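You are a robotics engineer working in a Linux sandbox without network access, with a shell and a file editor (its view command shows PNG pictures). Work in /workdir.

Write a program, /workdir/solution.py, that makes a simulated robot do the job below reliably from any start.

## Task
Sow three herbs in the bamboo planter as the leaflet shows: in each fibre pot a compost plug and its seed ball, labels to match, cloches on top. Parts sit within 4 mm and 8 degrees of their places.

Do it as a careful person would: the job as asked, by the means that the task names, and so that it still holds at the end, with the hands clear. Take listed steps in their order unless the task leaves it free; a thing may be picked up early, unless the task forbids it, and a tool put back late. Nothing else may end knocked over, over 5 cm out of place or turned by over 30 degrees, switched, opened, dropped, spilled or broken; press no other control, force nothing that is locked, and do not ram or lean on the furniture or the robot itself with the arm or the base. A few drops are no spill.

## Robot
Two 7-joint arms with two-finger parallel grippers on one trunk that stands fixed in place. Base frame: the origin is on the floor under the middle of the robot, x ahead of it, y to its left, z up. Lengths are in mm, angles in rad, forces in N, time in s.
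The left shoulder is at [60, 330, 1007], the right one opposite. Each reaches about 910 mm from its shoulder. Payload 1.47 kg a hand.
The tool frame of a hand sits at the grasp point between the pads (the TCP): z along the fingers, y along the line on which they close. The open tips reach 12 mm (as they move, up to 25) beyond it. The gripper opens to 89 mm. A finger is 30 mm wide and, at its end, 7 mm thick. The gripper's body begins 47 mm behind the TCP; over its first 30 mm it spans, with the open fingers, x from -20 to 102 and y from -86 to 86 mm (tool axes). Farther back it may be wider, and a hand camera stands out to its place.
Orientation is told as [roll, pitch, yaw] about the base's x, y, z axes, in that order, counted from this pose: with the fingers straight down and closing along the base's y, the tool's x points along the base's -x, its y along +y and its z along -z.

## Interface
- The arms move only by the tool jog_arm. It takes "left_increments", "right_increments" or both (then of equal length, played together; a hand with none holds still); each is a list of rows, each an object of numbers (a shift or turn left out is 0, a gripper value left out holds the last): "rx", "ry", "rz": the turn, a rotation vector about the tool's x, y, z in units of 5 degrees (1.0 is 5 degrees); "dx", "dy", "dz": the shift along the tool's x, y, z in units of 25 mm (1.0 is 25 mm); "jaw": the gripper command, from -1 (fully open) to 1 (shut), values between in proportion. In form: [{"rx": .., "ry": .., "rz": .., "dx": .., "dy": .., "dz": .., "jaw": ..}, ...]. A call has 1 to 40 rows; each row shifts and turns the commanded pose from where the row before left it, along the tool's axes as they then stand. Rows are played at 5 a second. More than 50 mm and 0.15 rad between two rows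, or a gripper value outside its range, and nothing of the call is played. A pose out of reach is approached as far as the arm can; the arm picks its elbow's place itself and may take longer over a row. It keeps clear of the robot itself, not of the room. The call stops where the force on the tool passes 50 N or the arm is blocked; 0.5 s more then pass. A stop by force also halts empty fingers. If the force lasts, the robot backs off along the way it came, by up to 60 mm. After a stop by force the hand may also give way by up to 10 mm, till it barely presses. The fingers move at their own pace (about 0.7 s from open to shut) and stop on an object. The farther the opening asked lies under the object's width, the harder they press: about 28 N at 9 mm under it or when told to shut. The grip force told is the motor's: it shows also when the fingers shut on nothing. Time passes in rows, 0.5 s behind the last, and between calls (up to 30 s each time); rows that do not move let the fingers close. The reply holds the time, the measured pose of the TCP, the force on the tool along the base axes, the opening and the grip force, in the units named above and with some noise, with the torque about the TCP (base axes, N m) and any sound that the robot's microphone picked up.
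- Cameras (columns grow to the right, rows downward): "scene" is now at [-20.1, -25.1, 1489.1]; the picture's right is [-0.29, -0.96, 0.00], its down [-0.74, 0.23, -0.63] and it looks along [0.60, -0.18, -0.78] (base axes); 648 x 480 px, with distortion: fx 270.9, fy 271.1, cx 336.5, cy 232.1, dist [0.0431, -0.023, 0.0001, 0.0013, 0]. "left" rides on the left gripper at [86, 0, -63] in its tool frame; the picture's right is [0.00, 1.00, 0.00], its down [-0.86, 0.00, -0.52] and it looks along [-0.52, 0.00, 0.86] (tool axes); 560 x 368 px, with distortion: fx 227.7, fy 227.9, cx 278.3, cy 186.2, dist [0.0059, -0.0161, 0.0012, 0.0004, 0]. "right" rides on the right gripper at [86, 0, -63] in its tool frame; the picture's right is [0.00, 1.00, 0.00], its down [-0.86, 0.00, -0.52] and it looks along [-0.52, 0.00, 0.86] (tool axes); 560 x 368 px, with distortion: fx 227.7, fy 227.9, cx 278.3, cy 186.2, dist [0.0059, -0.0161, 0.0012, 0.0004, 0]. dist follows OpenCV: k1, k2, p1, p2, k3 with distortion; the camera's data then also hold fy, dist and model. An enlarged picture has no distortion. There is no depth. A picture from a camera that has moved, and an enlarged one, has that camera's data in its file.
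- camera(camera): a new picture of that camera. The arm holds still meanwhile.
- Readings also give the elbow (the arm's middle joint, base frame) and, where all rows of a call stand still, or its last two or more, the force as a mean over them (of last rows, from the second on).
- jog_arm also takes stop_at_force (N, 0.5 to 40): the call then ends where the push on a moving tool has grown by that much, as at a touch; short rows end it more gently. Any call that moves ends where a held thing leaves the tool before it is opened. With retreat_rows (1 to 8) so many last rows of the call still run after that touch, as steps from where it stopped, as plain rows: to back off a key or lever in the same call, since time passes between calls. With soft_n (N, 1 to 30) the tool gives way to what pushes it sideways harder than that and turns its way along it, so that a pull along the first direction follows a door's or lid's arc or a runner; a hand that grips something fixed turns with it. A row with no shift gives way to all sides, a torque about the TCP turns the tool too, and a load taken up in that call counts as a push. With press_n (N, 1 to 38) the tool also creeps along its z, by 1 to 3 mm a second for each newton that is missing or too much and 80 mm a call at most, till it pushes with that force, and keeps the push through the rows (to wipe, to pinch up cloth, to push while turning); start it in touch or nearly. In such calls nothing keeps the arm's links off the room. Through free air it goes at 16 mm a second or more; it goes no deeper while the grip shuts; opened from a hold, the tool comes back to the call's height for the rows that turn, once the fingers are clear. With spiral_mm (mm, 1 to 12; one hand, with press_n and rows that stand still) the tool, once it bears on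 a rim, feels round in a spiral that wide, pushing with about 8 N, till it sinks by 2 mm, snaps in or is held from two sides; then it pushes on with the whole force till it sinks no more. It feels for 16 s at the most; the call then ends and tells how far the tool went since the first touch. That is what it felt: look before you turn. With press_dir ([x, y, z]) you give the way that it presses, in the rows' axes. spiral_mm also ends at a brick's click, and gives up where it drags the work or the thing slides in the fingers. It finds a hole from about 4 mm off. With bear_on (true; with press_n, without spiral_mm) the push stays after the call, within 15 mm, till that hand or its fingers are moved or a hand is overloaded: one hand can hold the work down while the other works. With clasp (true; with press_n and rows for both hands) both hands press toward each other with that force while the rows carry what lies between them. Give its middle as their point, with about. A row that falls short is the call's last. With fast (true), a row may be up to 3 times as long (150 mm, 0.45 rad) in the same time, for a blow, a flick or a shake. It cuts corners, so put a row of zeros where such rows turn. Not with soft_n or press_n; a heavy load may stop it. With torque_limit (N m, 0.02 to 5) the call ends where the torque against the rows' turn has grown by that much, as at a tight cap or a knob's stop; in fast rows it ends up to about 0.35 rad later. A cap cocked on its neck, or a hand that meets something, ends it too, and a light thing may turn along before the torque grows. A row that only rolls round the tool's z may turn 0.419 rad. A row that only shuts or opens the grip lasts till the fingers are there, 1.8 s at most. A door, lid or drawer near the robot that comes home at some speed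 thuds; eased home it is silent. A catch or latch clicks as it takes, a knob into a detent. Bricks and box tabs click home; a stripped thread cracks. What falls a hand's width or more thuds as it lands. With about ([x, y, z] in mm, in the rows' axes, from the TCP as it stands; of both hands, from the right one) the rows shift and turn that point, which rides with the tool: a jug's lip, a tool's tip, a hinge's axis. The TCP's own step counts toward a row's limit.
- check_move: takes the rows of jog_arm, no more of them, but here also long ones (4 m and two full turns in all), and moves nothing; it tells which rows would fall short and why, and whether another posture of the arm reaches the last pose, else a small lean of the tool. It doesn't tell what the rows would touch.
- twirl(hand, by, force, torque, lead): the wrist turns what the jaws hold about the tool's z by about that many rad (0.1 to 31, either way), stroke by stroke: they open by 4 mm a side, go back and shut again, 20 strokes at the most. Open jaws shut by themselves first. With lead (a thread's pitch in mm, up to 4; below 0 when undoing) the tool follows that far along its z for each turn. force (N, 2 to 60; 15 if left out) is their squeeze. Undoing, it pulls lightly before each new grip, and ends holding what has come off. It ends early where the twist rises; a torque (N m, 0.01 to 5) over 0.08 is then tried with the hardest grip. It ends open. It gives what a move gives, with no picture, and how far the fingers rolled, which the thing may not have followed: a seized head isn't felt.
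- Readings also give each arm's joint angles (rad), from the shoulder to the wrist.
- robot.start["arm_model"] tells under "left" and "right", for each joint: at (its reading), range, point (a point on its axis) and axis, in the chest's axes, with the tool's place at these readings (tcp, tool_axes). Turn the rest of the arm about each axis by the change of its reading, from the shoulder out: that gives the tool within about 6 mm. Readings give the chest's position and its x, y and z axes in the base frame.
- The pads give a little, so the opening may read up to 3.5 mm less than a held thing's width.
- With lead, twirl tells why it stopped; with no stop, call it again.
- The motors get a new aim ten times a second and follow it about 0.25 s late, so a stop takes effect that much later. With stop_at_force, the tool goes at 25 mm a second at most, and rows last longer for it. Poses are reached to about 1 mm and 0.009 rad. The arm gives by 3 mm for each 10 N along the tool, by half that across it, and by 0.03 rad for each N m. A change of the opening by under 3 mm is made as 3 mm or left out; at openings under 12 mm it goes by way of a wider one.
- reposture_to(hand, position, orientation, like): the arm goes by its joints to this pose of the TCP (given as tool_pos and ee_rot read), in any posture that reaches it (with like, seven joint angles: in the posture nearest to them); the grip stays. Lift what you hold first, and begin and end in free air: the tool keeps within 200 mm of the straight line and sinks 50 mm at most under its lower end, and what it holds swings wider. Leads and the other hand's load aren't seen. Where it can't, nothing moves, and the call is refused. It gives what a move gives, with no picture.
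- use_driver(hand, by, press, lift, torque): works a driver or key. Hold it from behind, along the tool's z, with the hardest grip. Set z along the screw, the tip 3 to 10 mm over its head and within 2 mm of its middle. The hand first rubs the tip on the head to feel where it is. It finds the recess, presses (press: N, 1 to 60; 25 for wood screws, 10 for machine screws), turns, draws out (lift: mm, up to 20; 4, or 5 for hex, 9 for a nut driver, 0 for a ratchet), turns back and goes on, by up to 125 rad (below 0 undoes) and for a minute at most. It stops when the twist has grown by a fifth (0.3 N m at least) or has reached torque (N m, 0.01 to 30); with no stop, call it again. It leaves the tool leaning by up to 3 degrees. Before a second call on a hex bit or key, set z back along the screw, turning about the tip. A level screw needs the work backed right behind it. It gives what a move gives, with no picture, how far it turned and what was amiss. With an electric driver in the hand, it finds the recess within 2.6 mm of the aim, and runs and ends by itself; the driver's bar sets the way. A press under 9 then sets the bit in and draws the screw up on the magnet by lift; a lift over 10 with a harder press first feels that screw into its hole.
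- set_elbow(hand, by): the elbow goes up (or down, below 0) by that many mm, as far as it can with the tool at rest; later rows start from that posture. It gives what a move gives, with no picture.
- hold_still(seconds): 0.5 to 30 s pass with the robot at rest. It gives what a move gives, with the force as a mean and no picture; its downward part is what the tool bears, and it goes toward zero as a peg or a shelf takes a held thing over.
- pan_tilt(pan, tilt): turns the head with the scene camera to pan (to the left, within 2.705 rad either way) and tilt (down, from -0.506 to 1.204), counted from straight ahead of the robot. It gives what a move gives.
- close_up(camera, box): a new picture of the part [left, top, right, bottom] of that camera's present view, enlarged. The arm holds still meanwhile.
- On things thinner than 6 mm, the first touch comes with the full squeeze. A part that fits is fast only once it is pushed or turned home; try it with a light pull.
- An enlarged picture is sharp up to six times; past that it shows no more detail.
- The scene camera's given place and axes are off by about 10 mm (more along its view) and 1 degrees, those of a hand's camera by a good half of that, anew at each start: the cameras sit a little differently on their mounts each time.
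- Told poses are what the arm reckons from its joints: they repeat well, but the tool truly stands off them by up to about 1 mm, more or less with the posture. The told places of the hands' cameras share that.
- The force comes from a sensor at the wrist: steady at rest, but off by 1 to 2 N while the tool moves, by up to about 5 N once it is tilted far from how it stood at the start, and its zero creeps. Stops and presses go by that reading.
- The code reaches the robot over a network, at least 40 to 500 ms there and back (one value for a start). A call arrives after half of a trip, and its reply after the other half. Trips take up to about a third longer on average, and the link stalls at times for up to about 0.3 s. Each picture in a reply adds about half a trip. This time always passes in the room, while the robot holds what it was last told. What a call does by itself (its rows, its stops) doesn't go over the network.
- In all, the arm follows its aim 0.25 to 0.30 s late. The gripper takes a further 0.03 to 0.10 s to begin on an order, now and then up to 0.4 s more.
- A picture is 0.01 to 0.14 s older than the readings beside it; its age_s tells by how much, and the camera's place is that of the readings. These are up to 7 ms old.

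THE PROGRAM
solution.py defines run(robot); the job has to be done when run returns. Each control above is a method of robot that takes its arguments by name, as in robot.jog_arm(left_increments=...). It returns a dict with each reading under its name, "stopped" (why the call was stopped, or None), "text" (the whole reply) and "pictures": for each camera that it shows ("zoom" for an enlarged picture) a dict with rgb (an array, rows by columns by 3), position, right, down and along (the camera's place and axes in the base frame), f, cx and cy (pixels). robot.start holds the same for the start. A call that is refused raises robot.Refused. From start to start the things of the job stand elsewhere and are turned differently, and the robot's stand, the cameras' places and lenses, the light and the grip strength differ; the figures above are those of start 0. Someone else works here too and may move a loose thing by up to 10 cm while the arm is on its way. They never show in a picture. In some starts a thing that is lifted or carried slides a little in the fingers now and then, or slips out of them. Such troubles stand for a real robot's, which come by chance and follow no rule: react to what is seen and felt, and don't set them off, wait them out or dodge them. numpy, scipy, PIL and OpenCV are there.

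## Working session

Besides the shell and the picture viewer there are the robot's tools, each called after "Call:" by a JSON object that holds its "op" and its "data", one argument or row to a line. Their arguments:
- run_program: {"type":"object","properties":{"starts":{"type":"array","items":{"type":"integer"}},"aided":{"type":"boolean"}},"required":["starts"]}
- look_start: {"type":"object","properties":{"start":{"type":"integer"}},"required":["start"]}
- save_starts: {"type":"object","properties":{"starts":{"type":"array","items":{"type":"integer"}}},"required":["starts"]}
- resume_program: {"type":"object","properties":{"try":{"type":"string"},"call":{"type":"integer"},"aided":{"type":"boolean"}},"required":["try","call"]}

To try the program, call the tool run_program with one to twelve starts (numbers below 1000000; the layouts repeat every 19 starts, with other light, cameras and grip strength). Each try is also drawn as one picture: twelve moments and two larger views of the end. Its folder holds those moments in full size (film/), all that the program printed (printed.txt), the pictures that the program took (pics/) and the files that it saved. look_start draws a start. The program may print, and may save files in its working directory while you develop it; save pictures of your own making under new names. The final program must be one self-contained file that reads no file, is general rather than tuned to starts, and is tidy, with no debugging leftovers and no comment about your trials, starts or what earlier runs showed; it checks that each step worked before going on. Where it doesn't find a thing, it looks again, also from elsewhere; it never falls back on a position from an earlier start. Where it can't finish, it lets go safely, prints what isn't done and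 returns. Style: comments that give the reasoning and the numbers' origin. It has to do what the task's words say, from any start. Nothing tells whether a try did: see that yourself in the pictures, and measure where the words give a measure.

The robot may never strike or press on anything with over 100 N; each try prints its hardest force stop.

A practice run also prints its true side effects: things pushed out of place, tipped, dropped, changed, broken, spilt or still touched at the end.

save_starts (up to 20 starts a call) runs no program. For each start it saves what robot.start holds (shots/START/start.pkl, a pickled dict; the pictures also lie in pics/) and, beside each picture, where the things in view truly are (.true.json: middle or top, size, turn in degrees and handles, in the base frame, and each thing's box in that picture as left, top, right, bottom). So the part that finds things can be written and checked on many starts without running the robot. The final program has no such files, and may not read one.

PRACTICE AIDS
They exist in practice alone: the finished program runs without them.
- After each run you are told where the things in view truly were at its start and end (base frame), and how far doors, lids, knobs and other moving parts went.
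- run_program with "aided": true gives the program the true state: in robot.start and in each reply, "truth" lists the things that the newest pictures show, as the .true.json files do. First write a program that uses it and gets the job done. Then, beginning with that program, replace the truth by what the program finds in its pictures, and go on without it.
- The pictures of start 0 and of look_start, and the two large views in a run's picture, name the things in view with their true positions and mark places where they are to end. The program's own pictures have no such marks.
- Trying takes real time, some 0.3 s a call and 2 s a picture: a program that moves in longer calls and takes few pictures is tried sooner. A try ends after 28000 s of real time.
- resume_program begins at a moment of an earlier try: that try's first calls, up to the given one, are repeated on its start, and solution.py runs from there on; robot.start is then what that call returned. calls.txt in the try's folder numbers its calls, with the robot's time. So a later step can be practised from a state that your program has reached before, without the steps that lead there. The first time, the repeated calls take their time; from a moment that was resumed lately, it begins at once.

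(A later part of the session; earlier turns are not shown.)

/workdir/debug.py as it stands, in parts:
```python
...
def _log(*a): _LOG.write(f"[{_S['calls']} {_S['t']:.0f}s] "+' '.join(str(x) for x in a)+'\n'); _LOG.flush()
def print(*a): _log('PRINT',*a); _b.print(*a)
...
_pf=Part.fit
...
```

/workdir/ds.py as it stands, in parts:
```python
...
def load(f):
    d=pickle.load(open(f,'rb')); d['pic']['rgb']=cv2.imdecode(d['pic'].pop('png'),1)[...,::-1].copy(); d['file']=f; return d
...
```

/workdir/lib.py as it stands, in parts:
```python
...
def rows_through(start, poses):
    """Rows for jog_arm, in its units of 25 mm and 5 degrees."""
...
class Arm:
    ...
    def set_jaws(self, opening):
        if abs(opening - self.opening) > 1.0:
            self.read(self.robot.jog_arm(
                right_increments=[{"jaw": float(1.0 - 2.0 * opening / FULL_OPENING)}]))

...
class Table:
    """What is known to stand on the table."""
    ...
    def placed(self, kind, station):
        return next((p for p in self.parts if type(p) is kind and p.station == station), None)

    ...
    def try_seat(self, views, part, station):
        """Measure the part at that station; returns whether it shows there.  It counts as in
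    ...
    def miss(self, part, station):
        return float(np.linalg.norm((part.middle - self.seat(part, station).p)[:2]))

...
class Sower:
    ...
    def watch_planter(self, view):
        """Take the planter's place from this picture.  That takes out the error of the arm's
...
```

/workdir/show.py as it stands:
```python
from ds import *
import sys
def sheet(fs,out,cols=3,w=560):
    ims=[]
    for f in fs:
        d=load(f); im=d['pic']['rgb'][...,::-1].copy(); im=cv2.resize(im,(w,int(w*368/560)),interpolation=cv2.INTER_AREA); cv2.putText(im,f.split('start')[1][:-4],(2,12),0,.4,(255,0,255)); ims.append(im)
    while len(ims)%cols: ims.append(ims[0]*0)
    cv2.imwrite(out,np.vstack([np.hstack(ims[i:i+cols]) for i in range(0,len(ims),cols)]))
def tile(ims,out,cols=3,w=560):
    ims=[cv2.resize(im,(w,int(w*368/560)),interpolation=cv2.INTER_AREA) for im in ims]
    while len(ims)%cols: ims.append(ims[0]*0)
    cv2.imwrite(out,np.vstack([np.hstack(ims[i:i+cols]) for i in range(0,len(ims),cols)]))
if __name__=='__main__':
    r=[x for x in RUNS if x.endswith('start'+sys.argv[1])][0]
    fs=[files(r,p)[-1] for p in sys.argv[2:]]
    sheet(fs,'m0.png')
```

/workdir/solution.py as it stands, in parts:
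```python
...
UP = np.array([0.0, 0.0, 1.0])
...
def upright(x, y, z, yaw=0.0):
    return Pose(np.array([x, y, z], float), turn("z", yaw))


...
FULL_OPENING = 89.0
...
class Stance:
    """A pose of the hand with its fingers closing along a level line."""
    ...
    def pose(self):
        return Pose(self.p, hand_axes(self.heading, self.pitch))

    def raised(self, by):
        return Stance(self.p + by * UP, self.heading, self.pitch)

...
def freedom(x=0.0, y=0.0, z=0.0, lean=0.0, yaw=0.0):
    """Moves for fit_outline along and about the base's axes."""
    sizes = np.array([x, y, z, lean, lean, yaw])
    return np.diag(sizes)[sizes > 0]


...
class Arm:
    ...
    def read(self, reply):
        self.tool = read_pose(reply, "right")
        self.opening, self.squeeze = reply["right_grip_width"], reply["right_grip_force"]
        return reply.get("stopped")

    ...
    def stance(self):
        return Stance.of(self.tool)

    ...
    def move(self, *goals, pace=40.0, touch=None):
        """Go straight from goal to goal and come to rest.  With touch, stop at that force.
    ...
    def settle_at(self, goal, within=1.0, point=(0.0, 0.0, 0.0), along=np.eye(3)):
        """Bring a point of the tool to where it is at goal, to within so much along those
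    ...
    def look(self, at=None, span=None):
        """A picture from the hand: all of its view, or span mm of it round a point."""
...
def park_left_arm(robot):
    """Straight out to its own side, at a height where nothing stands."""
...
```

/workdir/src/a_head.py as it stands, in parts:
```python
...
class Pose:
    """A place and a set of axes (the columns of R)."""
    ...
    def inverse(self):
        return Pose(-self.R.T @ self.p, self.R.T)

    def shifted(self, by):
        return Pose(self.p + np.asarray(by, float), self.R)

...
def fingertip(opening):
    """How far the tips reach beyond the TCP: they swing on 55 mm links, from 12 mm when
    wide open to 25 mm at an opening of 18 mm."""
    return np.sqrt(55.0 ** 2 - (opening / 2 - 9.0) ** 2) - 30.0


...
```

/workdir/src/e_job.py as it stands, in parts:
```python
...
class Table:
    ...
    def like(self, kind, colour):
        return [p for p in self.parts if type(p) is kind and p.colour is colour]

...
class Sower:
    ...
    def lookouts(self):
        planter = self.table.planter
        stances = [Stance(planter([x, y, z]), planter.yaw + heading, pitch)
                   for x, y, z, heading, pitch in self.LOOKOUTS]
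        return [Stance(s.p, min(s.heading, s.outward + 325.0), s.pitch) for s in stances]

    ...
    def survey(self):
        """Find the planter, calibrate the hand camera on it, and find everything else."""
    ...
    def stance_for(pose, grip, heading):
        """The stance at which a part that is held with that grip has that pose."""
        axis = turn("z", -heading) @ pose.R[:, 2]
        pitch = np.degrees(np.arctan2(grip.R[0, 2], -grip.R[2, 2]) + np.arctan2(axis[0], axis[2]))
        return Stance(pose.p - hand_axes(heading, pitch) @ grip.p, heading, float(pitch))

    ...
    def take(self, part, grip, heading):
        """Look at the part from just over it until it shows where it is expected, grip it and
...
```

```bash
cd /workdir && awk '/PLAN compost plug 0/,/INSPECT compost plug 0/' runs/023_start1/log.txt | cut -c1-260; echo; awk '/PLAN compost plug 2/,/INSPECT compost plug 2/' runs/023_start4/log.txt | cut -c1-260; echo;  awk '/PLAN compost plug 2/,/INSPECT compost plug 2/' runs/023_start8/log.txt | cut -c1-260
```

```text
[87 179s] PLAN compost plug 0 [313. -66. 739.] pitch 0 135 135
[88 180s]   jaws 60.0 60.0 0.2
[89 184s]   move [313.2 -65.7 823.9] 135 0.0 top 875 {'pace': 40.0} err [ 0.6 -0.   0.3] [ 0.   0.2 -0.1] q [-0.5 -0.3  1.3  2.6  0.5  0.7  1.2] F [-0.2, 0.3, 0.1] 60.0 0.0 
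[90 184s]   fit 28 compost plug m 1.00 seen 1.00 d [-0.67  0.82  0.21] tilt 0.0 | est-true [-1.62 -0.63  0.16] tilt 0
[91 187s]   move [313.4 -64.6 800.1] 135 0.0 top 800 {'pace': 6.0, 'touch': 4.0} err [0.4 0.8 0.8] [ 0.   0.2 -0.1] q [-0.7 -0.2  1.6  2.6  0.4  0.6  1.3] F [-0.5, 0.3, 0.3] 60.0 0.1 
[92 189s]   jaws 40.0 44.5 16.4
[93 190s]   move [313.9 -63.8 835.1] 135 -0.1 top 835 {'pace': 12.0} err [ 0.3  0.4 -0.3] [-0.1  0.1  0. ] q [-0.4 -0.3  1.3  2.6  0.5  0.7  1.2] F [-0.2, 1.1, -0.3] 44.5 16.2 
[94 195s]   move [ 606.3 -171.1  873.9] 135 -0.1 top 884 {'pace': 30.0} err [ 0.1  0.6 -0.2] [ 0.  0. -0.] q [-0.5  0.6  0.9  1.7 -0.5  1.1  1.4] F [0.1, 0.7, 0.1] 44.5 16.2 
[95 195s]   fit 29 compost plug m 1.00 seen 0.80 d [0.08 1.2  0.36] tilt 0.3 | est-true [-1.36  0.39  0.3 ] tilt 0
[95 195s]   fit 29 compost plug m 1.00 seen 0.80 d [0.08 1.2  0.36] tilt 0.3 | est-true [-1.36  0.39  0.3 ] tilt 0
[95 195s]   planter [ 674.47 -228.28  773.44] -46.94
[96 197s]   move [ 606.1 -171.8  873.9] 135 -0.1 top 874 {} err [0.2 0.5 0.1] [ 0.  0. -0.] q [-0.5  0.6  0.9  1.7 -0.5  1.1  1.4] F [-0.1, 0.8, -0.4] 44.5 15.5 
[97 200s]   move [ 606.1 -171.8  830.9] 135 -0.1 top 831 {'pace': 4.0, 'touch': 3.0} err [-0.2  0.2 -0.4] [-0.  -0.4 -0. ] q [-0.4  0.7  0.8  1.8 -0.6  1.   1.4] F [-0.2, 0.4, 0.2] 44.5 16.2 
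[98 201s]   jaws 52.0 51.7 0.0
[99 203s]   move [ 606.  -171.6  875.8] 135 0.5 top 876 {'pace': 15.0} err [0.  0.8 0.2] [-0.2  0.2  0. ] q [-0.4  0.6  0.9  1.7 -0.5  1.1  1.4] F [-0.5, 0.7, 0.2] 51.7 0.0 
[100 203s]   planter [ 674.15 -228.01  773.44] -46.9
[100 203s]   fit 30 compost plug m 0.86 seen 1.00 d [ 0.48 -4.69  0.06] tilt 0.8 | est-true [-1.71  2.11 -0.  ] tilt 0
[100 203s] INSPECT compost plug 0 4.71 [ 0.8  -4.64] 0.8

[58 118s] PLAN compost plug 2 [464.  52. 738.] pitch 0 135 135
[59 119s]   jaws 60.0 59.5 0.1
[60 122s]   move [464.4  52.  822.4] 135 0.0 top 850 {'pace': 40.0} err [ 0.5 -0.   0.1] [-0.1  0.1 -0. ] q [ 0.1  0.6  0.8  1.8 -0.5  0.9  1.9] F [0.0, 0.1, -0.1] 59.5 0.0 
[61 122s]   fit 21 compost plug m 0.99 seen 1.00 d [-1.85 -1.01  0.2 ] tilt 0.0 | est-true [-1.67  0.61 -1.38] tilt 0
[62 124s]   move [462.3  52.6 822.6] 135 0.0 top 823 {} err [0.5 0.2 0.1] [-0.1  0.1 -0. ] q [ 0.1  0.6  0.8  1.8 -0.5  0.9  1.9] F [0.1, -0.1, -0.2] 59.5 0.1 
[63 124s]   fit 22 compost plug m 1.00 seen 1.00 d [ 0.18 -0.01  0.18] tilt 0.0 | est-true [-1.55  0.47 -1.21] tilt 0
[64 126s]   move [462.5  52.5 798.7] 135 0.0 top 799 {'pace': 6.0, 'touch': 4.0} err [ 0.5  0.6 -0.1] [-0.1  0.1 -0. ] q [ 0.1  0.6  0.7  1.8 -0.6  0.9  1.9] F [0.0, 0.0, -0.1] 59.5 0.0 
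[65 127s]   jaws 40.0 43.6 9.2
[66 128s]   move [463.1  53.1 832.8] 135 0.0 top 833 {'pace': 12.0} err [-0.1  0.  -0.4] [-0.1  0.1 -0. ] q [ 0.1  0.6  0.8  1.8 -0.5  0.9  1.9] F [0.0, 0.1, -0.6] 43.6 9.1 
[67 134s]   move [ 716.6 -264.8  871.4] 135 0.0 top 881 {'pace': 30.0} err [ 0.8 -0.7  0.3] [ 0.3 -0.4 -0. ] q [-0.3  0.9  0.7  1.2 -0.5  1.2  1.1] F [-0.2, 0.1, -0.3] 43.2 8.9 
[68 134s]   fit 23 compost plug m 0.74 seen 0.80 d [0.22 1.74 0.01] tilt 0.6 | est-true [-2.45  0.41 -2.29] tilt 5
[68 134s]   fit 23 compost plug m 0.69 seen 0.78 d [0.5  2.06 0.15] tilt 0.6 | est-true [-2.05  0.48 -2.15] tilt 5
[68 134s]   planter [ 661.23 -195.86  771.91] -44.61
[69 135s]   move [ 715.6 -266.   871.4] 135 0.0 top 871 {} err [ 1.4 -0.5  0.3] [-0.1  0.1 -0. ] q [-0.3  0.9  0.6  1.2 -0.5  1.2  1.1] F [-0.2, 0.2, -0.3] 43.2 8.4 
[70 136s]   move [ 715.6 -266.   871.4] 135 0.0 top 871 {} err [ 0.4 -0.2  0.1] [-0.1  0.1 -0. ] q [-0.3  0.9  0.7  1.2 -0.5  1.2  1.1] F [-0.1, 0.1, -0.6] 43.2 9.1 
[71 140s]   move [ 715.6 -266.   828.4] 135 0.0 top 828 {'pace': 4.0, 'touch': 3.0} err [ 0.6 -0.1  0.4] [ 0.2 -0.2 -0. ] q [-0.3  0.9  0.6  1.3 -0.5  1.1  1.1] F [-0.2, 0.1, 0.5] 43.2 9.2 
[72 140s]   jaws 52.0 51.6 0.1
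[73 142s]   move [ 716.2 -266.1  873.7] 135 0.0 top 874 {'pace': 15.0} err [-0.1  0.5  0. ] [ 0.1 -0.3  0. ] q [-0.3  0.8  0.6  1.2 -0.5  1.2  1.1] F [0.0, 0.0, -0.2] 51.6 0.1 
[74 142s]   planter [ 661.14 -196.12  771.91] -44.54
[74 142s]   fit 24 compost plug m 0.91 seen 1.00 d [0.01 4.32 0.05] tilt 0.6 | est-true [-1.54  0.35 -1.55] tilt 0
[74 142s] INSPECT compost plug 2 4.29 [0.23 4.28] 0.6

[60 112s] PLAN compost plug 2 [403. -53. 739.] pitch 0 180 135
[61 113s]   jaws 60.0 60.0 0.0
[62 116s]   move [402.8 -52.8 823.4] 180 0.0 top 852 {'pace': 40.0} err [-0.3 -0.4  0.1] [0.2 0.2 0. ] q [-0.3  0.2  1.   2.3 -0.3  0.7  0.9] F [0.1, -0.1, 0.1] 60.0 0.0 
[63 116s]   fit 21 compost plug m 0.98 seen 1.00 d [-1.87 -1.35  0.21] tilt 0.0 | est-true [-0.45 -0.46 -0.29] tilt 0
[64 118s]   move [400.6 -52.5 823.6] 180 0.0 top 824 {} err [ 0.7 -0.7 -0.1] [0.2 0.2 0. ] q [-0.3  0.2  1.   2.3 -0.3  0.7  0.9] F [0.2, 0.0, 0.1] 60.0 0.0 
[65 118s]   fit 22 compost plug m 0.97 seen 1.00 d [-0.12  0.28  0.22] tilt 0.0 | est-true [-0.34 -0.17 -0.08] tilt 0
[66 120s]   move [400.7 -52.2 799.9] 180 0.0 top 800 {'pace': 6.0, 'touch': 4.0} err [-0.5 -0.7  0.3] [ 0.1 -0.2  0. ] q [-0.2  0.3  0.9  2.3 -0.4  0.6  1. ] F [0.2, -0.1, -0.1] 60.0 0.0 
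[67 121s]   jaws 40.0 44.4 9.2
[68 122s]   move [400.3 -52.8 834.4] 180 0.2 top 834 {'pace': 12.0} err [ 0.  -0.1  0.4] [ 0.1 -0.  -0.1] q [-0.3  0.2  1.   2.3 -0.2  0.7  0.9] F [0.0, -0.1, -0.4] 44.4 9.3 
[69 127s]   move [ 714.7 -283.3  873. ] 135 0.2 top 883 {'pace': 30.0} err [-0.   1.   0.2] [-0.2 -0.2 -0.1] q [-0.3  0.8  0.6  1.2 -0.4  1.2  1.1] F [0.2, 0.1, -0.2] 44.4 8.5 
[70 127s]   fit 23 compost plug m 1.00 seen 0.82 d [ 0.06 -0.98  0.15] tilt 0.3 | est-true [ 0.28  1.08 -0.2 ] tilt 1
[70 127s]   fit 23 compost plug m 1.00 seen 0.82 d [ 0.06 -0.98  0.15] tilt 0.3 | est-true [ 0.28  1.08 -0.2 ] tilt 1
[70 127s]   planter [ 658.89 -215.06  773.  ] -43.2
[71 130s]   move [ 715.7 -282.6  830. ] 135 0.2 top 830 {'pace': 4.0, 'touch': 3.0} err [-0.1  0.3  0.6] [-0.2 -0.2 -0. ] q [-0.3  0.9  0.5  1.3 -0.4  1.1  1.1] F [0.3, -0.2, 0.0] 44.4 9.2 
[72 131s]   jaws 52.0 52.3 0.0
[73 133s]   move [ 715.7 -282.3  875.7] 135 0.1 top 876 {'pace': 15.0} err [ 0.3 -0.2 -0.3] [ 0.2 -0.2  0. ] q [-0.3  0.8  0.5  1.2 -0.4  1.2  1.1] F [0.3, 0.0, -0.1] 52.3 0.0 
[74 133s]   planter [ 658.62 -214.9   773.  ] -43.11
[74 133s]   fit 24 compost plug m 0.89 seen 1.00 d [-0.93 -0.28  0.06] tilt 0.8 | est-true [-1.14  1.35 -0.44] tilt 0
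[74 133s] INSPECT compost plug 2 0.68 [-0.64 -0.23] 0.8
```

```bash
cd /workdir && awk '/PLAN compost plug 0/,/END/' runs/023_start12/log.txt | grep -v "  fit" | cut -c1-260 | head -60; cat dl.py
```

```text
[103 183s] PLAN compost plug 0 [479.  57. 754.] none
[103 183s] PRINT The hand finds no compost plug that it can get at.
[103 183s] PLAN compost plug 0 [479.  57. 754.] none
[103 183s] PRINT The hand finds no compost plug that it can get at.
[104 188s]   move [ 540.2 -200.5  962.8] 140 20 top 963 {'pace': 40.0} err [0.5 0.1 0.3] [-0.1  0.3 -0.1] q [ 0.3 -0.   0.1  2.1 -0.4  0.9  1.3] F [0.1, 0.0, 0.0] 52.0 0.0 
[104 188s] PRINT Not done: the compost plug at station 1.
[104 188s] PRINT Not done: the seed ball at station 1.
[104 188s] PRINT Not done: the seed ball at station 2.
[104 188s] PRINT Not done: the seed ball at station 3.
[104 188s] PRINT Not done: the label at station 1.
[104 188s] PRINT Not done: the label at station 2.
[104 188s] PRINT Not done: the label at station 3.
[104 188s] PRINT Not done: the cloche at station 1.
[104 188s] PRINT Not done: the cloche at station 2.
[104 188s] PRINT Not done: the cloche at station 3.
[104 188s] END cpu 25.366754409
"helpers for runs made with debug.py"
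from dv import *
from show import tile
import lib
def PP(t): return None if t is None else Pose(*t)
def dview(f):
    d=load(f); v=View(d['pic'],PP(d['mount']) if d['cam']=='right' else None,d['gains'] if d['cam']=='right' else 1.0)
    if d['cam']=='right':
        for b in hand_boxes(d['width'])[:6]: v.hide(PP(d['pose'])(box_corners(*b)),2.0)
    ps=[]
    for k,c,p,st,sunk,held in d['parts']:
        q=getattr(lib,k)(c and getattr(lib,c),PP(p)); q.station=st; q.sunk=sunk; q.held=held
        if held: q.pose=PP(d['pose'])@PP(d['grip'])
        ps.append(q)
    d['P']=ps; return d,v
def pics(run,*pats): return [f for p in pats for f in sorted(glob.glob(f'runs/{run}/{p}.pkl'))]
def overlay(f,s=1.5):
    d,v=dview(f); im=draw(v,lambda v,p:[],None,s=s)
    if d['planter']: draw(v,planter_outline(False),PP(d['planter']),im,s,(255,255,0))
    for p in d['P']:
        if v.sees(p.middle[None])[0] or p.held: draw(v,p.outline,p.pose,im,s,(0,0,255) if p.held else (0,255,0))
    cv2.putText(im,f.split('/')[-1][:-4],(2,16),0,.6,(255,0,255),2); return im
if __name__=='__main__':
    fs=pics(sys.argv[1],*[(p.zfill(3)+'_*' if p.isdigit() else p) for p in sys.argv[2:]]); tile([overlay(f) for f in fs[:12]],'m0.png',3 if len(fs)>4 else 2,600 if len(fs)>4 else 840)
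```

```bash
cd /workdir && awk '/PLAN compost plug 2/,/PLAN compost plug 1/' runs/023_start12/log.txt | grep -v "  fit" | cut -c1-260 | head -40; grep -E "SURVEY" runs/023_start12/log.txt | cut -c1-400; awk '/PLAN cloche 0/,/STRAY/' runs/023_start14/log.txt | cut -c1-260 | head -30; ls runs/023_start12/*search*
```

```text
[56 110s] PLAN compost plug 2 [457.  17. 739.] pitch 0 135 135
[57 112s]   jaws 60.0 60.4 0.0
[58 115s]   move [457.3  17.3 823.3] 135 0.0 top 852 {'pace': 40.0} err [-0.1 -0.  -0.4] [-0.2  0.2 -0.1] q [ 0.4  0.4  0.4  2.  -0.2  0.8  1.6] F [0.2, -0.3, 0.2] 60.4 0.1 
[60 116s]   move [456.7  19.3 823.5] 135 0.0 top 823 {} err [-0.   0.1  0.6] [-0.2  0.2 -0.1] q [ 0.4  0.4  0.4  2.  -0.2  0.8  1.6] F [0.0, -0.1, 0.4] 60.4 0.1 
[62 119s]   move [457.1  19.2 799.7] 135 0.0 top 800 {'pace': 6.0, 'touch': 4.0} err [-0.2 -0.1  0.2] [-0.1 -0.1  0.1] q [ 0.4  0.4  0.4  2.  -0.2  0.7  1.7] F [0.0, -0.1, 0.1] 60.4 0.0 
[63 120s]   jaws 40.0 43.9 8.7
[64 121s]    reply ['stopped in row 5 (right hand): the held thing left the tool; the commanded pose is now the measured one'] [456.6, 19.6, 833.8] [0.1, -0.1, 0.0] 40.0
[65 122s] PRINT Station 3: the compost plug slipped out of the fingers.
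[67 124s]   jaws 52.0 52.0 0.0
[68 126s]   move [456.7  19.6 888.8] 135 0.1 top 889 {'pace': 15.0} err [ 0.1 -0.4  0.4] [ 0.1 -0.1  0. ] q [ 0.4  0.3  0.4  1.9 -0.1  0.9  1.6] F [0.0, -0.2, 0.2] 52.0 0.1 
[69 128s]   move [441.6  78.3 928.8] 139 20.0 top 929 {'pace': 40.0} err [0.2 0.9 0.4] [ 0.2  0.  -0. ] q [ 0.6  0.4  0.4  1.7 -0.5  1.2  1.9] F [0.2, 0.0, 0.2] 52.0 0.0 
[70 130s]   jaws 89.0 88.8 0.0
[72 132s]   move [396.1  25.2 928.8] 139 20.0 top 929 {'pace': 40.0} err [0.3 0.1 0.1] [-0.4  0.   0. ] q [ 0.6  0.1  0.4  2.  -0.5  1.1  1.9] F [0.1, 0.1, 0.0] 88.8 0.0 
[72 132s]   jaws 89.0 88.8 0.0
[73 132s] STRAY True compost plug [478.73  56.81 753.6 ] 78 None | est-true [ 0.12  0.11 -0.99] tilt 80
[73 132s] PLAN compost plug 2 [361. -47. 739.] pitch 0 135 135
[74 136s]   jaws 60.0 60.0 0.0
[75 139s]   move [360.7 -46.6 823.3] 135 0.0 top 929 {'pace': 40.0} err [-0.7  0.3 -0.2] [0.  0.  0.1] q [ 0.5  0.1  0.3  2.4 -0.   0.6  1.6] F [0.1, -0.1, 0.1] 60.0 0.1 
[77 140s]   move [359.2 -44.7 823.4] 135 0.0 top 823 {} err [ 0.5  0.8 -0.2] [-0.1 -0.1  0.1] q [ 0.5  0.1  0.3  2.4 -0.   0.6  1.6] F [0.0, -0.2, 0.3] 60.0 0.1 
[79 143s]   move [359.4 -44.7 799.7] 135 0.0 top 800 {'pace': 6.0, 'touch': 4.0} err [ 0.4  0.5 -0.2] [-0.1 -0.1  0.1] q [ 0.5  0.1  0.3  2.4 -0.1  0.6  1.6] F [0.1, -0.1, 0.2] 60.0 0.0 
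[80 144s]   jaws 40.0 43.9 8.1
[81 145s]   move [359.9 -44.2 833.7] 135 0.1 top 834 {'pace': 12.0} err [-0.3  0.2 -0.2] [-0. -0. -0.] q [ 0.5  0.   0.3  2.4 -0.   0.7  1.6] F [0.1, -0.2, -0.3] 43.9 8.7 
[82 150s]   move [ 703.7 -313.5  872.2] 135 0.1 top 882 {'pace': 30.0} err [-0.5 -1.5 -2.6] [ 0.1  0.1 -0.3] q [ 0.   0.7 -0.   1.3  0.   1.1  0.8] F [0.1, -0.1, -0.3] 43.9 8.0 
[83 152s]   move [ 703.7 -313.5  872.2] 135 0.1 top 872 {} err [-0.5 -0.5 -0.8] [ 0.2 -0.  -0.3] q [ 0.   0.7 -0.   1.3  0.   1.1  0.8] F [0.0, -0.2, -0.2] 43.9 8.9 
[84 152s]   planter [ 643.18 -249.18  772.82] -40.54
[85 155s]    reply ["stopped in row 13 (right hand): the force on the tool changed by as much as was asked; the commanded pose now lies on the row's line, as far along as the tool g"] [703.2, -314.4, 829.9] [0.3, -0.3, 0.6] 43.9
[85 155s]   move [ 702.9 -314.7  829.2] 135 0.1 top 829 {'pace': 4.0, 'touch': 3.0} err [0.3 0.3 0.7] [0.1 0.1 0.2] q [ 0.   0.7 -0.   1.4  0.   1.   0.8] F [0.3, -0.3, 0.6] 43.9 8.9 STOPPED
[86 157s]   jaws 52.0 52.0 0.0
[87 158s]   move [ 703.2 -314.4  875. ] 135 0.0 top 875 {'pace': 15.0} err [-0.2  0.  -0.5] [0. 0. 0.] q [ 0.   0.7 -0.   1.3  0.   1.1  0.8] F [0.1, -0.2, 0.1] 52.0 0.1 
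[88 158s]   planter [ 642.99 -249.52  772.82] -40.48
[88 158s] INSPECT compost plug 2 1.45 [-0.35  1.41] 0.7
[88 158s] PLAN compost plug 1 [479.  57. 754.] none
[16 27s] SURVEY 15 [ 643.55 -248.98  772.82] -40.6 mount [ 3.08  3.05 14.51] [0.35 0.55 0.03] ['red', 'yellow', 'blue'] [ 857.1  -239.44  738.82] [('fibre pot', [399.0, -138.0, 739.0]), ('fibre pot', [481.0, -105.0, 739.0]), ('fibre pot', [621.0, -13.0, 739.0]), ('compost plug', [297.0, -90.0, 739.0]), ('compost plug', [361.0, -47.0, 739.0]), ('compost plug', [457.0, 17.0, 739.0]), ('red seed ball
[211 358s] PLAN cloche 0 [ 878. -347.  737.] pitch 35 165 150
[212 360s]   jaws 44.0 43.9 0.1
[213 363s]   move [ 874.4 -346.   863.1] 165 35.0 top 889 {'pace': 40.0} err [-0.2 -0.   0.9] [ 0.  -0.2 -0.2] q [-0.1  1.   0.2  1.  -0.5  0.5  0.6] F [-0.7, -0.3, 0.3] 43.9 0.1 
[214 363s]   fit 59 cloche m 0.97 seen 0.84 d [-0.72 -1.41  0.  ] tilt 0.0 | est-true [ 0.43  0.27 -2.96] tilt 0
[215 365s]   move [ 873.1 -346.8  863.1] 165 35.0 top 863 {} err [-0.2 -0.1 -0.3] [ 0.1 -0.1 -0.2] q [-0.1  1.   0.2  1.  -0.5  0.5  0.6] F [-0.7, -0.1, 0.2] 43.9 0.0 
[216 365s]   fit 60 cloche m 0.98 seen 0.85 d [-0.01  0.01 -0.01] tilt 0.0 | est-true [ 0.43  0.29 -2.97] tilt 0
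[217 367s]   move [ 873.1 -346.8  832.1] 165 35.0 top 832 {'pace': 6.0, 'touch': 4.0} err [-0.1  0.4 -0. ] [-0.5 -0.1 -0.1] q [-0.1  1.1  0.1  1.  -0.5  0.5  0.6] F [-0.8, -0.2, 0.2] 43.9 0.0 
[218 369s]   jaws 10.0 18.2 19.6
[219 371s]   move [ 872.9 -346.4  866.1] 165 35.1 top 866 {'pace': 12.0} err [-0.3 -0.5  0.1] [ 0.1 -0.1 -0. ] q [-0.1  1.   0.2  1.  -0.5  0.5  0.6] F [-0.8, 0.1, 0.0] 18.2 20.0 
[220 372s]    reply ['stopped in row 3 (right hand): the held thing left the tool; the commanded pose is now the measured one'] [873.2, -346.5, 942.7] [-1.0, -0.5, 0.6] 9.6
[221 373s] PRINT Station 1: the cloche slipped out of the fingers.
[223 376s]   jaws 40.0 39.6 0.1
[224 381s]   move [ 670.9 -296.6  947.1] 61 0 top 947 {'pace': 40.0} err [ 0.4 -0.3 -0.3] [ 0.1 -0.2 -0.1] q [ 0.1  0.5 -0.   1.4  0.   1.2  2.1] F [0.0, -0.2, -0.3] 39.6 0.1 
[225 382s]   jaws 89.0 88.8 0.1
[227 385s]   move [ 609.9 -262.4  947.1] 61 0 top 947 {'pace': 40.0} err [-0.4  0.4 -0.2] [-0.3 -0.1 -0.1] q [ 0.2  0.3 -0.   1.7  0.   1.1  2.2] F [0.0, -0.1, -0.1] 88.8 0.0 
[227 385s]   jaws 89.0 88.8 0.0
[228 385s] STRAY True cloche [ 861.77 -348.01  737.08] 0 None | est-true [ 1.77  0.99 -2.92] tilt 0
[228 385s] PLAN cloche 0 [ 862. -348.  737.] pitch 30 165 150
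[229 387s]   jaws 44.0 44.6 0.0
[230 392s]   move [ 860.6 -347.7  863.2] 165 30.0 top 947 {'pace': 40.0} err [ 0.7  0.4 -1.1] [0.1 0.2 0. ] q [-0.1  1.   0.2  1.  -0.4  0.7  0.5] F [-0.8, -0.2, 0.1] 43.9 0.1 
[231 392s]   fit 63 cloche m 0.96 seen 0.85 d [-0.17 -1.26 -0.  ] tilt 0.0 | est-true [ 1.01 -0.02 -2.92] tilt 0
[232 395s]   move [ 859.8 -348.7  832.2] 165 30.0 top 832 {'pace': 6.0, 'touch': 4.0} err [-0.   0.4  0.1] [0.1 0.1 0. ] q [-0.1  1.   0.2  1.  -0.4  0.6  0.5] F [-0.5, -0.2, 0.1] 44.6 0.1 
[233 396s]   jaws 10.0 18.2 19.4
[234 398s]   move [ 859.8 -348.3  866.3] 165 29.8 top 866 {'pace': 12.0} err [-0.4 -0.4 -0.2] [ 0.  -0.1  0. ] q [-0.1  1.   0.2  1.  -0.4  0.6  0.5] F [-0.6, 0.0, -0.1] 18.2 19.5 
[235 403s]   move [ 591.7 -183.7  905.3] 150 29.8 top 945 {'pace': 30.0} err [0.2 0.5 0.5] [-0.1  0.   0.1] q [ 0.2  0.2  0.1  2.1 -0.8  0.6  1.5] F [-0.7, 0.0, -0.1] 18.2 19.2 
[236 403s]   fit 64 cloche m 0.94 seen 0.52 d [-1.14  0.29  0.56] tilt 0.7 | est-true [ 1.09 -0.59 -1.47] tilt 0
[236 403s]   fit 64 cloche m 0.93 seen 0.52 d [-1.14  0.3   0.57] tilt 0.7 | est-true [ 1.1  -0.58 -1.46] tilt 0
[236 403s]   planter [ 674.16 -218.57  771.08] -29.12
[237 405s]   move [ 591.  -184.4  905.3] 150 29.8 top 905 {} err [-0.3  0.4 -0.5] [-0.1  0.   0.1] q [ 0.2  0.2  0.1  2.1 -0.8  0.6  1.5] F [-0.6, 0.5, -0.3] 18.2 19.3 
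[238 408s]    reply ["stopped in row 12 (right hand): the force on the tool changed by as much as was asked; the commanded pose now lies on the row's line, as far along as the tool g"] [590.6, -183.7, 866.2] [-0.5, 0.0, 0.5] 18.2
runs/023_start12/022_search.pkl
runs/023_start12/023_search.pkl
```

View /workdir/runs/023_start12/film.png

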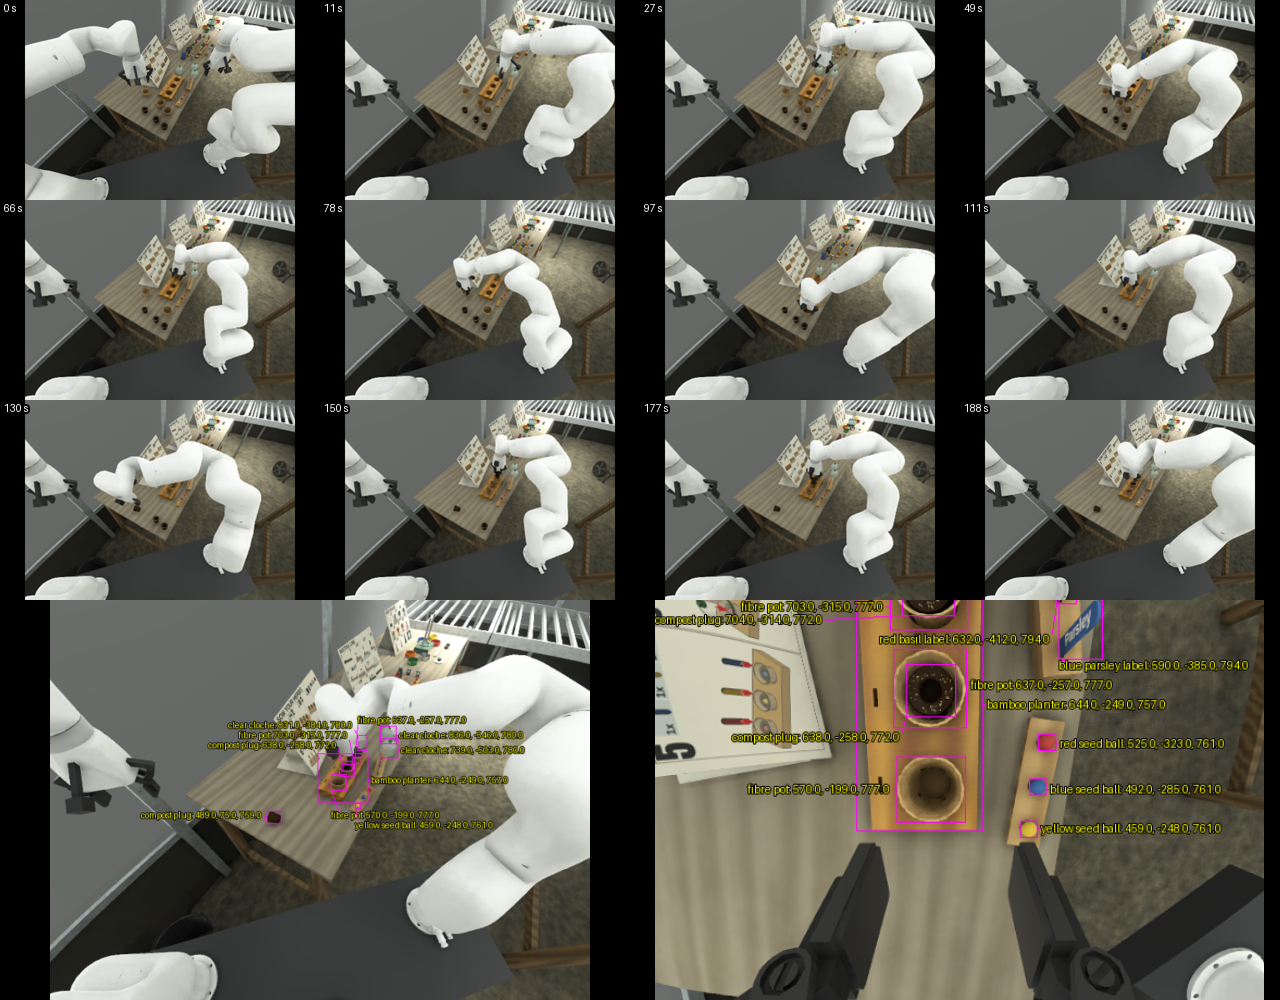

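```bash
cd /workdir && python - <<'E'
import re
s=open('src/e_job.py').read()
s=s.replace("return [Stance(s.p, min(s.heading, s.outward + 325.0), s.pitch) for s in stances]","return [Stance(s.p, s.outward + np.clip(s.heading - s.outward, 35.0, 325.0), s.pitch)\n                for s in stances]")
open('src/e_job.py','w').write(s)
import pickle
st=pickle.load(open('shots/1/start.pkl','rb')) if __import__('os').path.exists('shots/1/start.pkl') else None
print([j['range'] for j in st['arm_model']['right']['joints']] if st and 'joints' in st['arm_model']['right'] else st['arm_model']['right'])
E
cat > exp.sh <<'E'
cat src/[a-z]_*.py debug.py $1 > solution.py; python -c "import ast;ast.parse(open('solution.py').read())"
E
cat > x_drop.py <<'E'

def _exp(robot):
    w=Sower(robot); park_left_arm(robot); w.survey(); arm,table=w.arm,w.table
    plugs=table.like(Plug,None); part=max(plugs,key=lambda p:p.pose.p[0])
    home=part.pose.p.copy()
    V={'A':[52],'B':[43.2,46.4,52],'C':[46.4,52],'E':[70]}
    for rep in range(7):
        for name,seq in V.items():
            try:
                grip=part.grip(0); h=table.planter.yaw+180
                w.take(part,grip,h)
                sq=(arm.opening,arm.squeeze)
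                goal=w.stance_for(upright(*home),arm.grip,h)
                arm.settle_at(goal.raised(19),1.0)
                v=arm.look(arm.tool(arm.grip.p)+21*UP,150.)
                e=arm.tool@arm.grip
                f=_pf(part,[v],e,freedom(3,3,0.3,3),4.0,40.0)
                for o in seq:
                    arm.read(robot.jog_arm(right_increments=[{"jaw": float(1.0 - 2.0 * o / FULL_OPENING)}]))
                arm.load=None; part.held=False
                arm.move(arm.stance.raised(5))
                v=arm.look(home+21*UP,150.)
                g=_pf(part,[v],upright(*home),freedom(10,10,0.3),10.0)
                R=arm.tool.R
                _log('DROP',name,sq,'lean',(np.degrees(f.pose.R[:,2]@R)[:2]).round(1),'foot-exp',((f.pose.p-e.p)@R)[:2].round(1),'end-foot',((g.pose.p-f.pose.p)@R)[:2].round(1),'end-exp',((g.pose.p-e.p)@R)[:2].round(1),round(f.match,2),round(g.match,2))
                part.pose=upright(*g.pose.p[:2],home[2])
            except Setback as s:
                _log('SETBACK',s); return
_run=_exp
E
sh exp.sh x_drop.py
```

```text
{'at': [1.29713, -0.84369, -0.90094, 2.09457, -0.62745, 1.64096, -2.59408], 'range': [[-3.05433, 3.05433], [-2.02458, 2.05949], [-3.05433, 3.05433], [-0.05236, 3.15905], [-3.05433, 3.05433], [-1.65806, 3.10669], [-3.05433, 3.05433]], 'point': [[60.0, -330.0, 0.0], [60.0, -330.0, 0.0], [0.8, -540.7, 194.8], [46.3, -531.0, 219.1], [357.9, -393.9, 305.4], [357.9, -393.9, 305.4], [422.6, -354.3, 208.4]], 'axis': [[0.0, 0.0, 1.0], [-0.9628, 0.2703, 0.0], [-0.2019, -0.7192, 0.6648], [-0.4569, 0.6695, 0.5856], [0.8512, 0.5203, 0.0692], [-0.5216, 0.8532, -0.0001], [-0.0006, -0.0005, -1.0]], 'slides': [False, False, False, False, False, False, False], 'tcp': [422.5, -354.4, 58.6], 'tool_axes': [[-1.0, -0.0013, 0.0006], [-0.0013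, 1.0, -0.0005], [-0.0006, -0.0005, -1.0]]}
```

Call:
{"op": "run_program", "data": {
  "starts": [1,10],
  "aided": true
}}

```text
start 1: the program ran to its end; ended at 67 s after 31 calls; force stops 0; side effects: none; picture: runs/024_start1/film.png
truly, at the start (base frame, mm): bamboo planter middle [675.0, -230.0, 757.0], turned -47.0 degrees; fibre pot middle [362.0, -131.0, 769.0], turned -35.0 degrees; compost plug middle [315.0, -64.0, 761.0], turned -23.0 degrees; red seed ball middle [555.0, -277.0, 761.0], turned -31.0 degrees; red basil label middle [649.0, -365.0, 794.0], turned -45.0 degrees; clear cloche middle [747.0, -478.0, 780.0], turned -50.0 degrees; fibre pot middle [450.0, -68.0, 769.0], turned -31.0 degrees; compost plug middle [389.0, -17.0, 761.0], turned -42.0 degrees; yellow seed ball middle [470.0, -225.0, 761.0], turned -31.0 degrees; yellow dill label middle [684.0, -401.0, 794.0], turned -45.0 degrees; clear cloche middle [818.0, -401.0, 780.0], turned -51.0 degrees; fibre pot middle [550.0, -27.0, 769.0], turned -31.0 degrees; compost plug middle [479.0, 78.0, 761.0], turned -43.0 degrees; blue seed ball middle [512.0, -251.0, 761.0], turned -31.0 degrees; blue parsley label middle [614.0, -330.0, 794.0], turned -45.0 degrees; clear cloche middle [842.0, -550.0, 780.0], turned -50.0 degrees
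truly, at the end (base frame, mm): bamboo planter middle [675.0, -230.0, 757.0], turned -47.0 degrees; fibre pot middle [362.0, -131.0, 769.0], turned -35.0 degrees; compost plug middle [315.0, -64.0, 761.0], turned -23.0 degrees; red seed ball middle [555.0, -277.0, 761.0], turned -31.0 degrees; red basil label middle [649.0, -365.0, 794.0], turned -45.0 degrees; clear cloche middle [747.0, -478.0, 780.0], turned -50.0 degrees; fibre pot middle [450.0, -68.0, 769.0], turned -31.0 degrees; compost plug middle [389.0, -17.0, 761.0], turned -42.0 degrees; yellow seed ball middle [470.0, -225.0, 761.0], turned -31.0 degrees; yellow dill label middle [684.0, -401.0, 794.0], turned -45.0 degrees; clear cloche middle [818.0, -401.0, 780.0], turned -51.0 degrees; fibre pot middle [550.0, -27.0, 769.0], turned -31.0 degrees; compost plug middle [519.0, 66.0, 759.0], turned -44.0 degrees; blue seed ball middle [512.0, -251.0, 761.0], turned -31.0 degrees; blue parsley label middle [614.0, -330.0, 794.0], turned -45.0 degrees; clear cloche middle [842.0, -550.0, 780.0], turned -50.0 degrees

start 10: the program ran to its end; ended at 127 s after 88 calls; force stops 0; side effects: none; picture: runs/024_start10/film.png
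truly, at the start (base frame, mm): bamboo planter middle [670.0, -227.0, 757.0], turned -50.0 degrees; fibre pot middle [415.0, -174.0, 769.0], turned -55.0 degrees; compost plug middle [300.0, -90.0, 761.0], turned -59.0 degrees; red seed ball middle [547.0, -307.0, 761.0], turned -44.0 degrees; red basil label middle [637.0, -409.0, 794.0], turned -53.0 degrees; clear cloche middle [759.0, -525.0, 780.0], turned -56.0 degrees; fibre pot middle [489.0, -102.0, 769.0], turned -54.0 degrees; compost plug middle [372.0, -40.0, 761.0], turned -29.0 degrees; yellow seed ball middle [475.0, -237.0, 761.0], turned -44.0 degrees; yellow dill label middle [667.0, -449.0, 794.0], turned -53.0 degrees; clear cloche middle [848.0, -341.0, 780.0], turned -53.0 degrees; fibre pot middle [556.0, -9.0, 769.0], turned -28.0 degrees; compost plug middle [461.0, 73.0, 761.0], turned -20.0 degrees; blue seed ball middle [511.0, -272.0, 761.0], turned -44.0 degrees; blue parsley label middle [607.0, -369.0, 794.0], turned -53.0 degrees; clear cloche middle [872.0, -472.0, 780.0], turned -40.0 degrees
truly, at the end (base frame, mm): bamboo planter middle [670.0, -227.0, 757.0], turned -50.0 degrees; fibre pot middle [415.0, -174.0, 769.0], turned -55.0 degrees; compost plug middle [300.0, -90.0, 761.0], turned -59.0 degrees; red seed ball middle [547.0, -307.0, 761.0], turned -44.0 degrees; red basil label middle [637.0, -409.0, 794.0], turned -53.0 degrees; clear cloche middle [759.0, -525.0, 780.0], turned -56.0 degrees; fibre pot middle [489.0, -102.0, 769.0], turned -54.0 degrees; compost plug middle [372.0, -40.0, 761.0], turned -29.0 degrees; yellow seed ball middle [475.0, -237.0, 761.0], turned -44.0 degrees; yellow dill label middle [667.0, -449.0, 794.0], turned -53.0 degrees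; clear cloche middle [848.0, -341.0, 780.0], turned -53.0 degrees; fibre pot middle [556.0, -9.0, 769.0], turned -28.0 degrees; compost plug middle [426.0, 56.0, 759.0], turned -59.0 degrees; blue seed ball middle [511.0, -272.0, 761.0], turned -44.0 degrees; blue parsley label middle [607.0, -369.0, 794.0], turned -53.0 degrees; clear cloche middle [872.0, -472.0, 780.0], turned -40.0 degrees
```

```bash
cd /workdir && grep -E "DROP|SETBACK" runs/024_start*/log.txt | cut -c1-220; tail -12 runs/024_start1/log.txt | cut -c1-220;  tail -8 runs/024_start10/log.txt | cut -c1-220
```

```text
runs/024_start1/log.txt:[29 65s] DROP A (44.8, 18.2) lean [ 0.5 -0. ] foot-exp [-0.1 -0.7] end-foot [0.4 0.2] end-exp [ 0.3 -0.5] 0.98 0.0
runs/024_start1/log.txt:[31 67s] SETBACK the compost plug is not where it was
runs/024_start10/log.txt:[28 61s] DROP A (44.7, 10.1) lean [0.7 0. ] foot-exp [ 0.2 -0.2] end-foot [ 0.1 -0.1] end-exp [ 0.3 -0.3] 0.95 1.0
runs/024_start10/log.txt:[40 74s] DROP B (44.1, 8.9) lean [ 0.5 -0.3] foot-exp [0.2 0.4] end-foot [ 2.6 -2. ] end-exp [ 2.8 -1.5] 0.97 1.0
runs/024_start10/log.txt:[52 87s] DROP C (44.1, 7.8) lean [ 0.5 -0. ] foot-exp [ 0.1 -0.3] end-foot [ 0.2 -0. ] end-exp [ 0.3 -0.3] 0.97 0.99
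runs/024_start10/log.txt:[62 98s] DROP E (44.1, 8.3) lean [0.4 0.1] foot-exp [ 0.  -0.4] end-foot [-2.6 -0.8] end-exp [-2.6 -1.2] 0.97 1.0
runs/024_start10/log.txt:[73 109s] DROP A (44.3, 9.9) lean [ 0.6 -0.1] foot-exp [0.2 0.3] end-foot [ 0.2 -0.1] end-exp [0.4 0.2] 0.94 1.0
runs/024_start10/log.txt:[85 123s] DROP B (44.3, 10.9) lean [ 0.5 -0.1] foot-exp [0.2 0.2] end-foot [-10.1   5.6] end-exp [-9.9  5.8] 0.96 0.0
runs/024_start10/log.txt:[88 127s] SETBACK the compost plug is not where it was
[20 56s]   move [476.3  79.  823.9] 135 0.0 top 824 {} err [0.4 0.5 0. ] [-0.2  0.  -0. ] q [ 0.2  0.7  0.8  1.7 -0.6  1.   1.9] F [-0.3, 0.4, 0.3] 60.0 0.0 
[21 56s]   fit 12 compost plug m 0.99 seen 1.00 d [ 0.2  -0.19  0.19] tilt 0.0 | est-true [-2.68  0.74  0.11] tilt 0
[22 58s]   move [476.3  78.7 800.1] 135 0.0 top 800 {'pace': 6.0, 'touch': 4.0} err [0.4 0.4 0.2] [-0.2  0.  -0. ] q [ 0.2  0.7  0.7  1.7 -0.6  0.9  1.9] F [-0.3, -0.1, 0.4] 60.0 0.0 
[23 59s]   jaws 40.0 44.8 18.3
[24 61s]   move [476.8  79.2 834.4] 135 0.1 top 834 {'pace': 12.0} err [-0.1  0.1 -0.2] [-0. -0.  0.] q [ 0.1  0.7  0.8  1.7 -0.6  1.   1.9] F [-0.3, -0.2, -0.2] 44.8 18.2 
[25 62s]   move [476.5  77.2 819.1] 133 0.1 top 819 {} err [-0.2  0.1 -0.1] [-0.  -0.2  0.2] q [ 0.2  0.7  0.8  1.7 -0.6  1.   1.9] F [-0.1, 0.1, 0.1] 44.5 16.7 
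[28 65s]   move [476.4  77.4 824.2] 133 0.3 top 824 {} err [-0.1 -0.2  0.1] [ 0.2 -0.2  0. ] q [ 0.2  0.7  0.8  1.7 -0.6  1.   1.9] F [-0.2, 0.1, 0.1] 52.4 0.1 
[29 65s] DROP A (44.8, 18.2) lean [ 0.5 -0. ] foot-exp [-0.1 -0.7] end-foot [0.4 0.2] end-exp [ 0.3 -0.5] 0.98 0.0
[30 67s]   jaws 60.0 60.4 0.0
[31 67s]   fit 15 compost plug m 0.00 seen 1.00 d [0. 0. 0.] tilt 0.0 | est-true [-42.92  10.8    1.79] tilt 80
[31 67s] SETBACK the compost plug is not where it was
[31 67s] END cpu 16.875749949
[79 118s]   move [460.7  72.8 818.5] 131 0.0 top 819 {} err [0.1 0.4 0.4] [0.1 0.1 0.2] q [ 0.1  0.7  0.8  1.8 -0.5  0.9  2. ] F [0.1, 0.1, -0.3] 44.3 10.2 
[84 123s]   move [460.9  73.1 824. ] 131 -0.1 top 824 {} err [ 0.  -0.2  0. ] [0. 0. 0.] q [ 0.1  0.6  0.8  1.8 -0.5  0.9  2. ] F [-0.1, 0.4, 0.0] 51.7 0.1 
[85 123s] DROP B (44.3, 10.9) lean [ 0.5 -0.1] foot-exp [0.2 0.2] end-foot [-10.1   5.6] end-exp [-9.9  5.8] 0.96 0.0
[86 124s]   jaws 60.0 59.6 0.0
[87 127s]   move [449.3  77.6 823.2] 131 0.0 top 824 {'pace': 40.0} err [-0.1 -0.1 -0.5] [0.1 0.1 0.2] q [ 0.2  0.6  0.8  1.8 -0.5  0.9  2. ] F [-0.1, 0.3, 0.0] 59.6 0.1 
[88 127s]   fit 30 compost plug m 0.00 seen 1.00 d [-8.5  -2.88  0.02] tilt 0.0 | est-true [15.57 26.16  1.31] tilt 80
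[88 127s] SETBACK the compost plug is not where it was
[88 127s] END cpu 16.103447951
```

```bash
cd /workdir && cat > mkstate.py <<'E'
"mkstate.py RUN PIC: a restore(robot) function that rebuilds the Sower as it was at that picture"
import sys,glob,pickle,base64
f=glob.glob(f'runs/{sys.argv[1]}/{sys.argv[2].zfill(3)}_*.pkl')[0]
d=pickle.load(open(f,'rb')); d.pop('pic'); d.pop('truth')
first=pickle.load(open(sorted(glob.glob(f'runs/{sys.argv[1]}/*_take.pkl'))[0],'rb'))
d['spots']=[p[2][0] for p in first['parts'] if p[0] in('Pot','Plug')]
print(f'''
import base64 as _b64
_D=_pickle.loads(_b64.b64decode({base64.b64encode(pickle.dumps(d))!r}))
def restore(robot):
    rep=dict(robot.r.hold_still(seconds=0.5)); rep['pictures']=robot.r.camera(camera='right')['pictures']; robot.start=rep
    w=Sower(robot); P=lambda t:None if t is None else Pose(*t)
    w.arm.mount,w.arm.gains=P(_D['mount']),_D['gains']; w.table=Table(P(_D['planter'])); w.table.leaflet=P(_D['leaflet']); w.table.spots=_D['spots']
    for k,c,p,st,sunk,held in _D['parts']:
        q=globals()[k](c and globals()[c],P(p)); q.station,q.sunk,q.held=st,sunk,held; w.table.parts.append(q)
        if held: w.arm.load,w.arm.grip,w.arm.source=q,P(_D['grip']),w.arm.stance
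    return w
''')
E
cat > x_drag.py <<'E'

def _exp(robot):
    w=restore(robot); arm,table=w.arm,w.table
    st=_ST
    part=min(table.like(Plug,None),key=lambda p:table.miss(p,st)); pot=table.placed(Pot,st)
    def meas():
        arm.set_jaws(52.)
        v=arm.look(part.middle,210.); w.watch_planter(v); table.try_seat([v],part,st); table.try_seat([v],pot,st)
        S=table.seat(part,st).inverse(); _log('MEAS plug',S(part.middle)[:2],'pot',S(pot.middle)[:2],round(pot.pose.tilt,1))
    top=arm.stance
    meas()
    for goal in ([0,0],[0,3],[3,0],[0,0],[0,-3],[0,0]):
        seat=table.seat(part,st); want=seat(goal+[0]); miss=(part.middle-want)*[1,1,0]
        arm.set_jaws(12.)
        p=part.pose([0,0,43])+fingertip(12.)*UP
        s=Stance(p,top.heading)
        arm.move(s.raised(18)); arm.settle_at(s.raised(18),0.7)
        arm.move(s.raised(-4),pace=4.,touch=2.)
        a=arm.tool; n=4
        rows=rows_through(a,[a]*2+[a.shifted(-miss*(i+1)/n) for i in range(n)]+[a.shifted(-miss)]*2)
        rep=robot.jog_arm(right_increments=rows,press_n=4.0); arm.read(rep); arm.aim=arm.tool
        _log('DRAG',(-miss@seat.R)[:2],'went',(arm.tool.p-a.p)@seat.R,rep['right_force'])
        arm.move(arm.stance.raised(18),pace=6.); arm.move(top)
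        meas()
_run=_exp
E
(python mkstate.py 023_start1 30; echo "_ST=0"; cat x_drag.py) > x_tmp.py; sh exp.sh x_tmp.py
```

```text
(no output)
```

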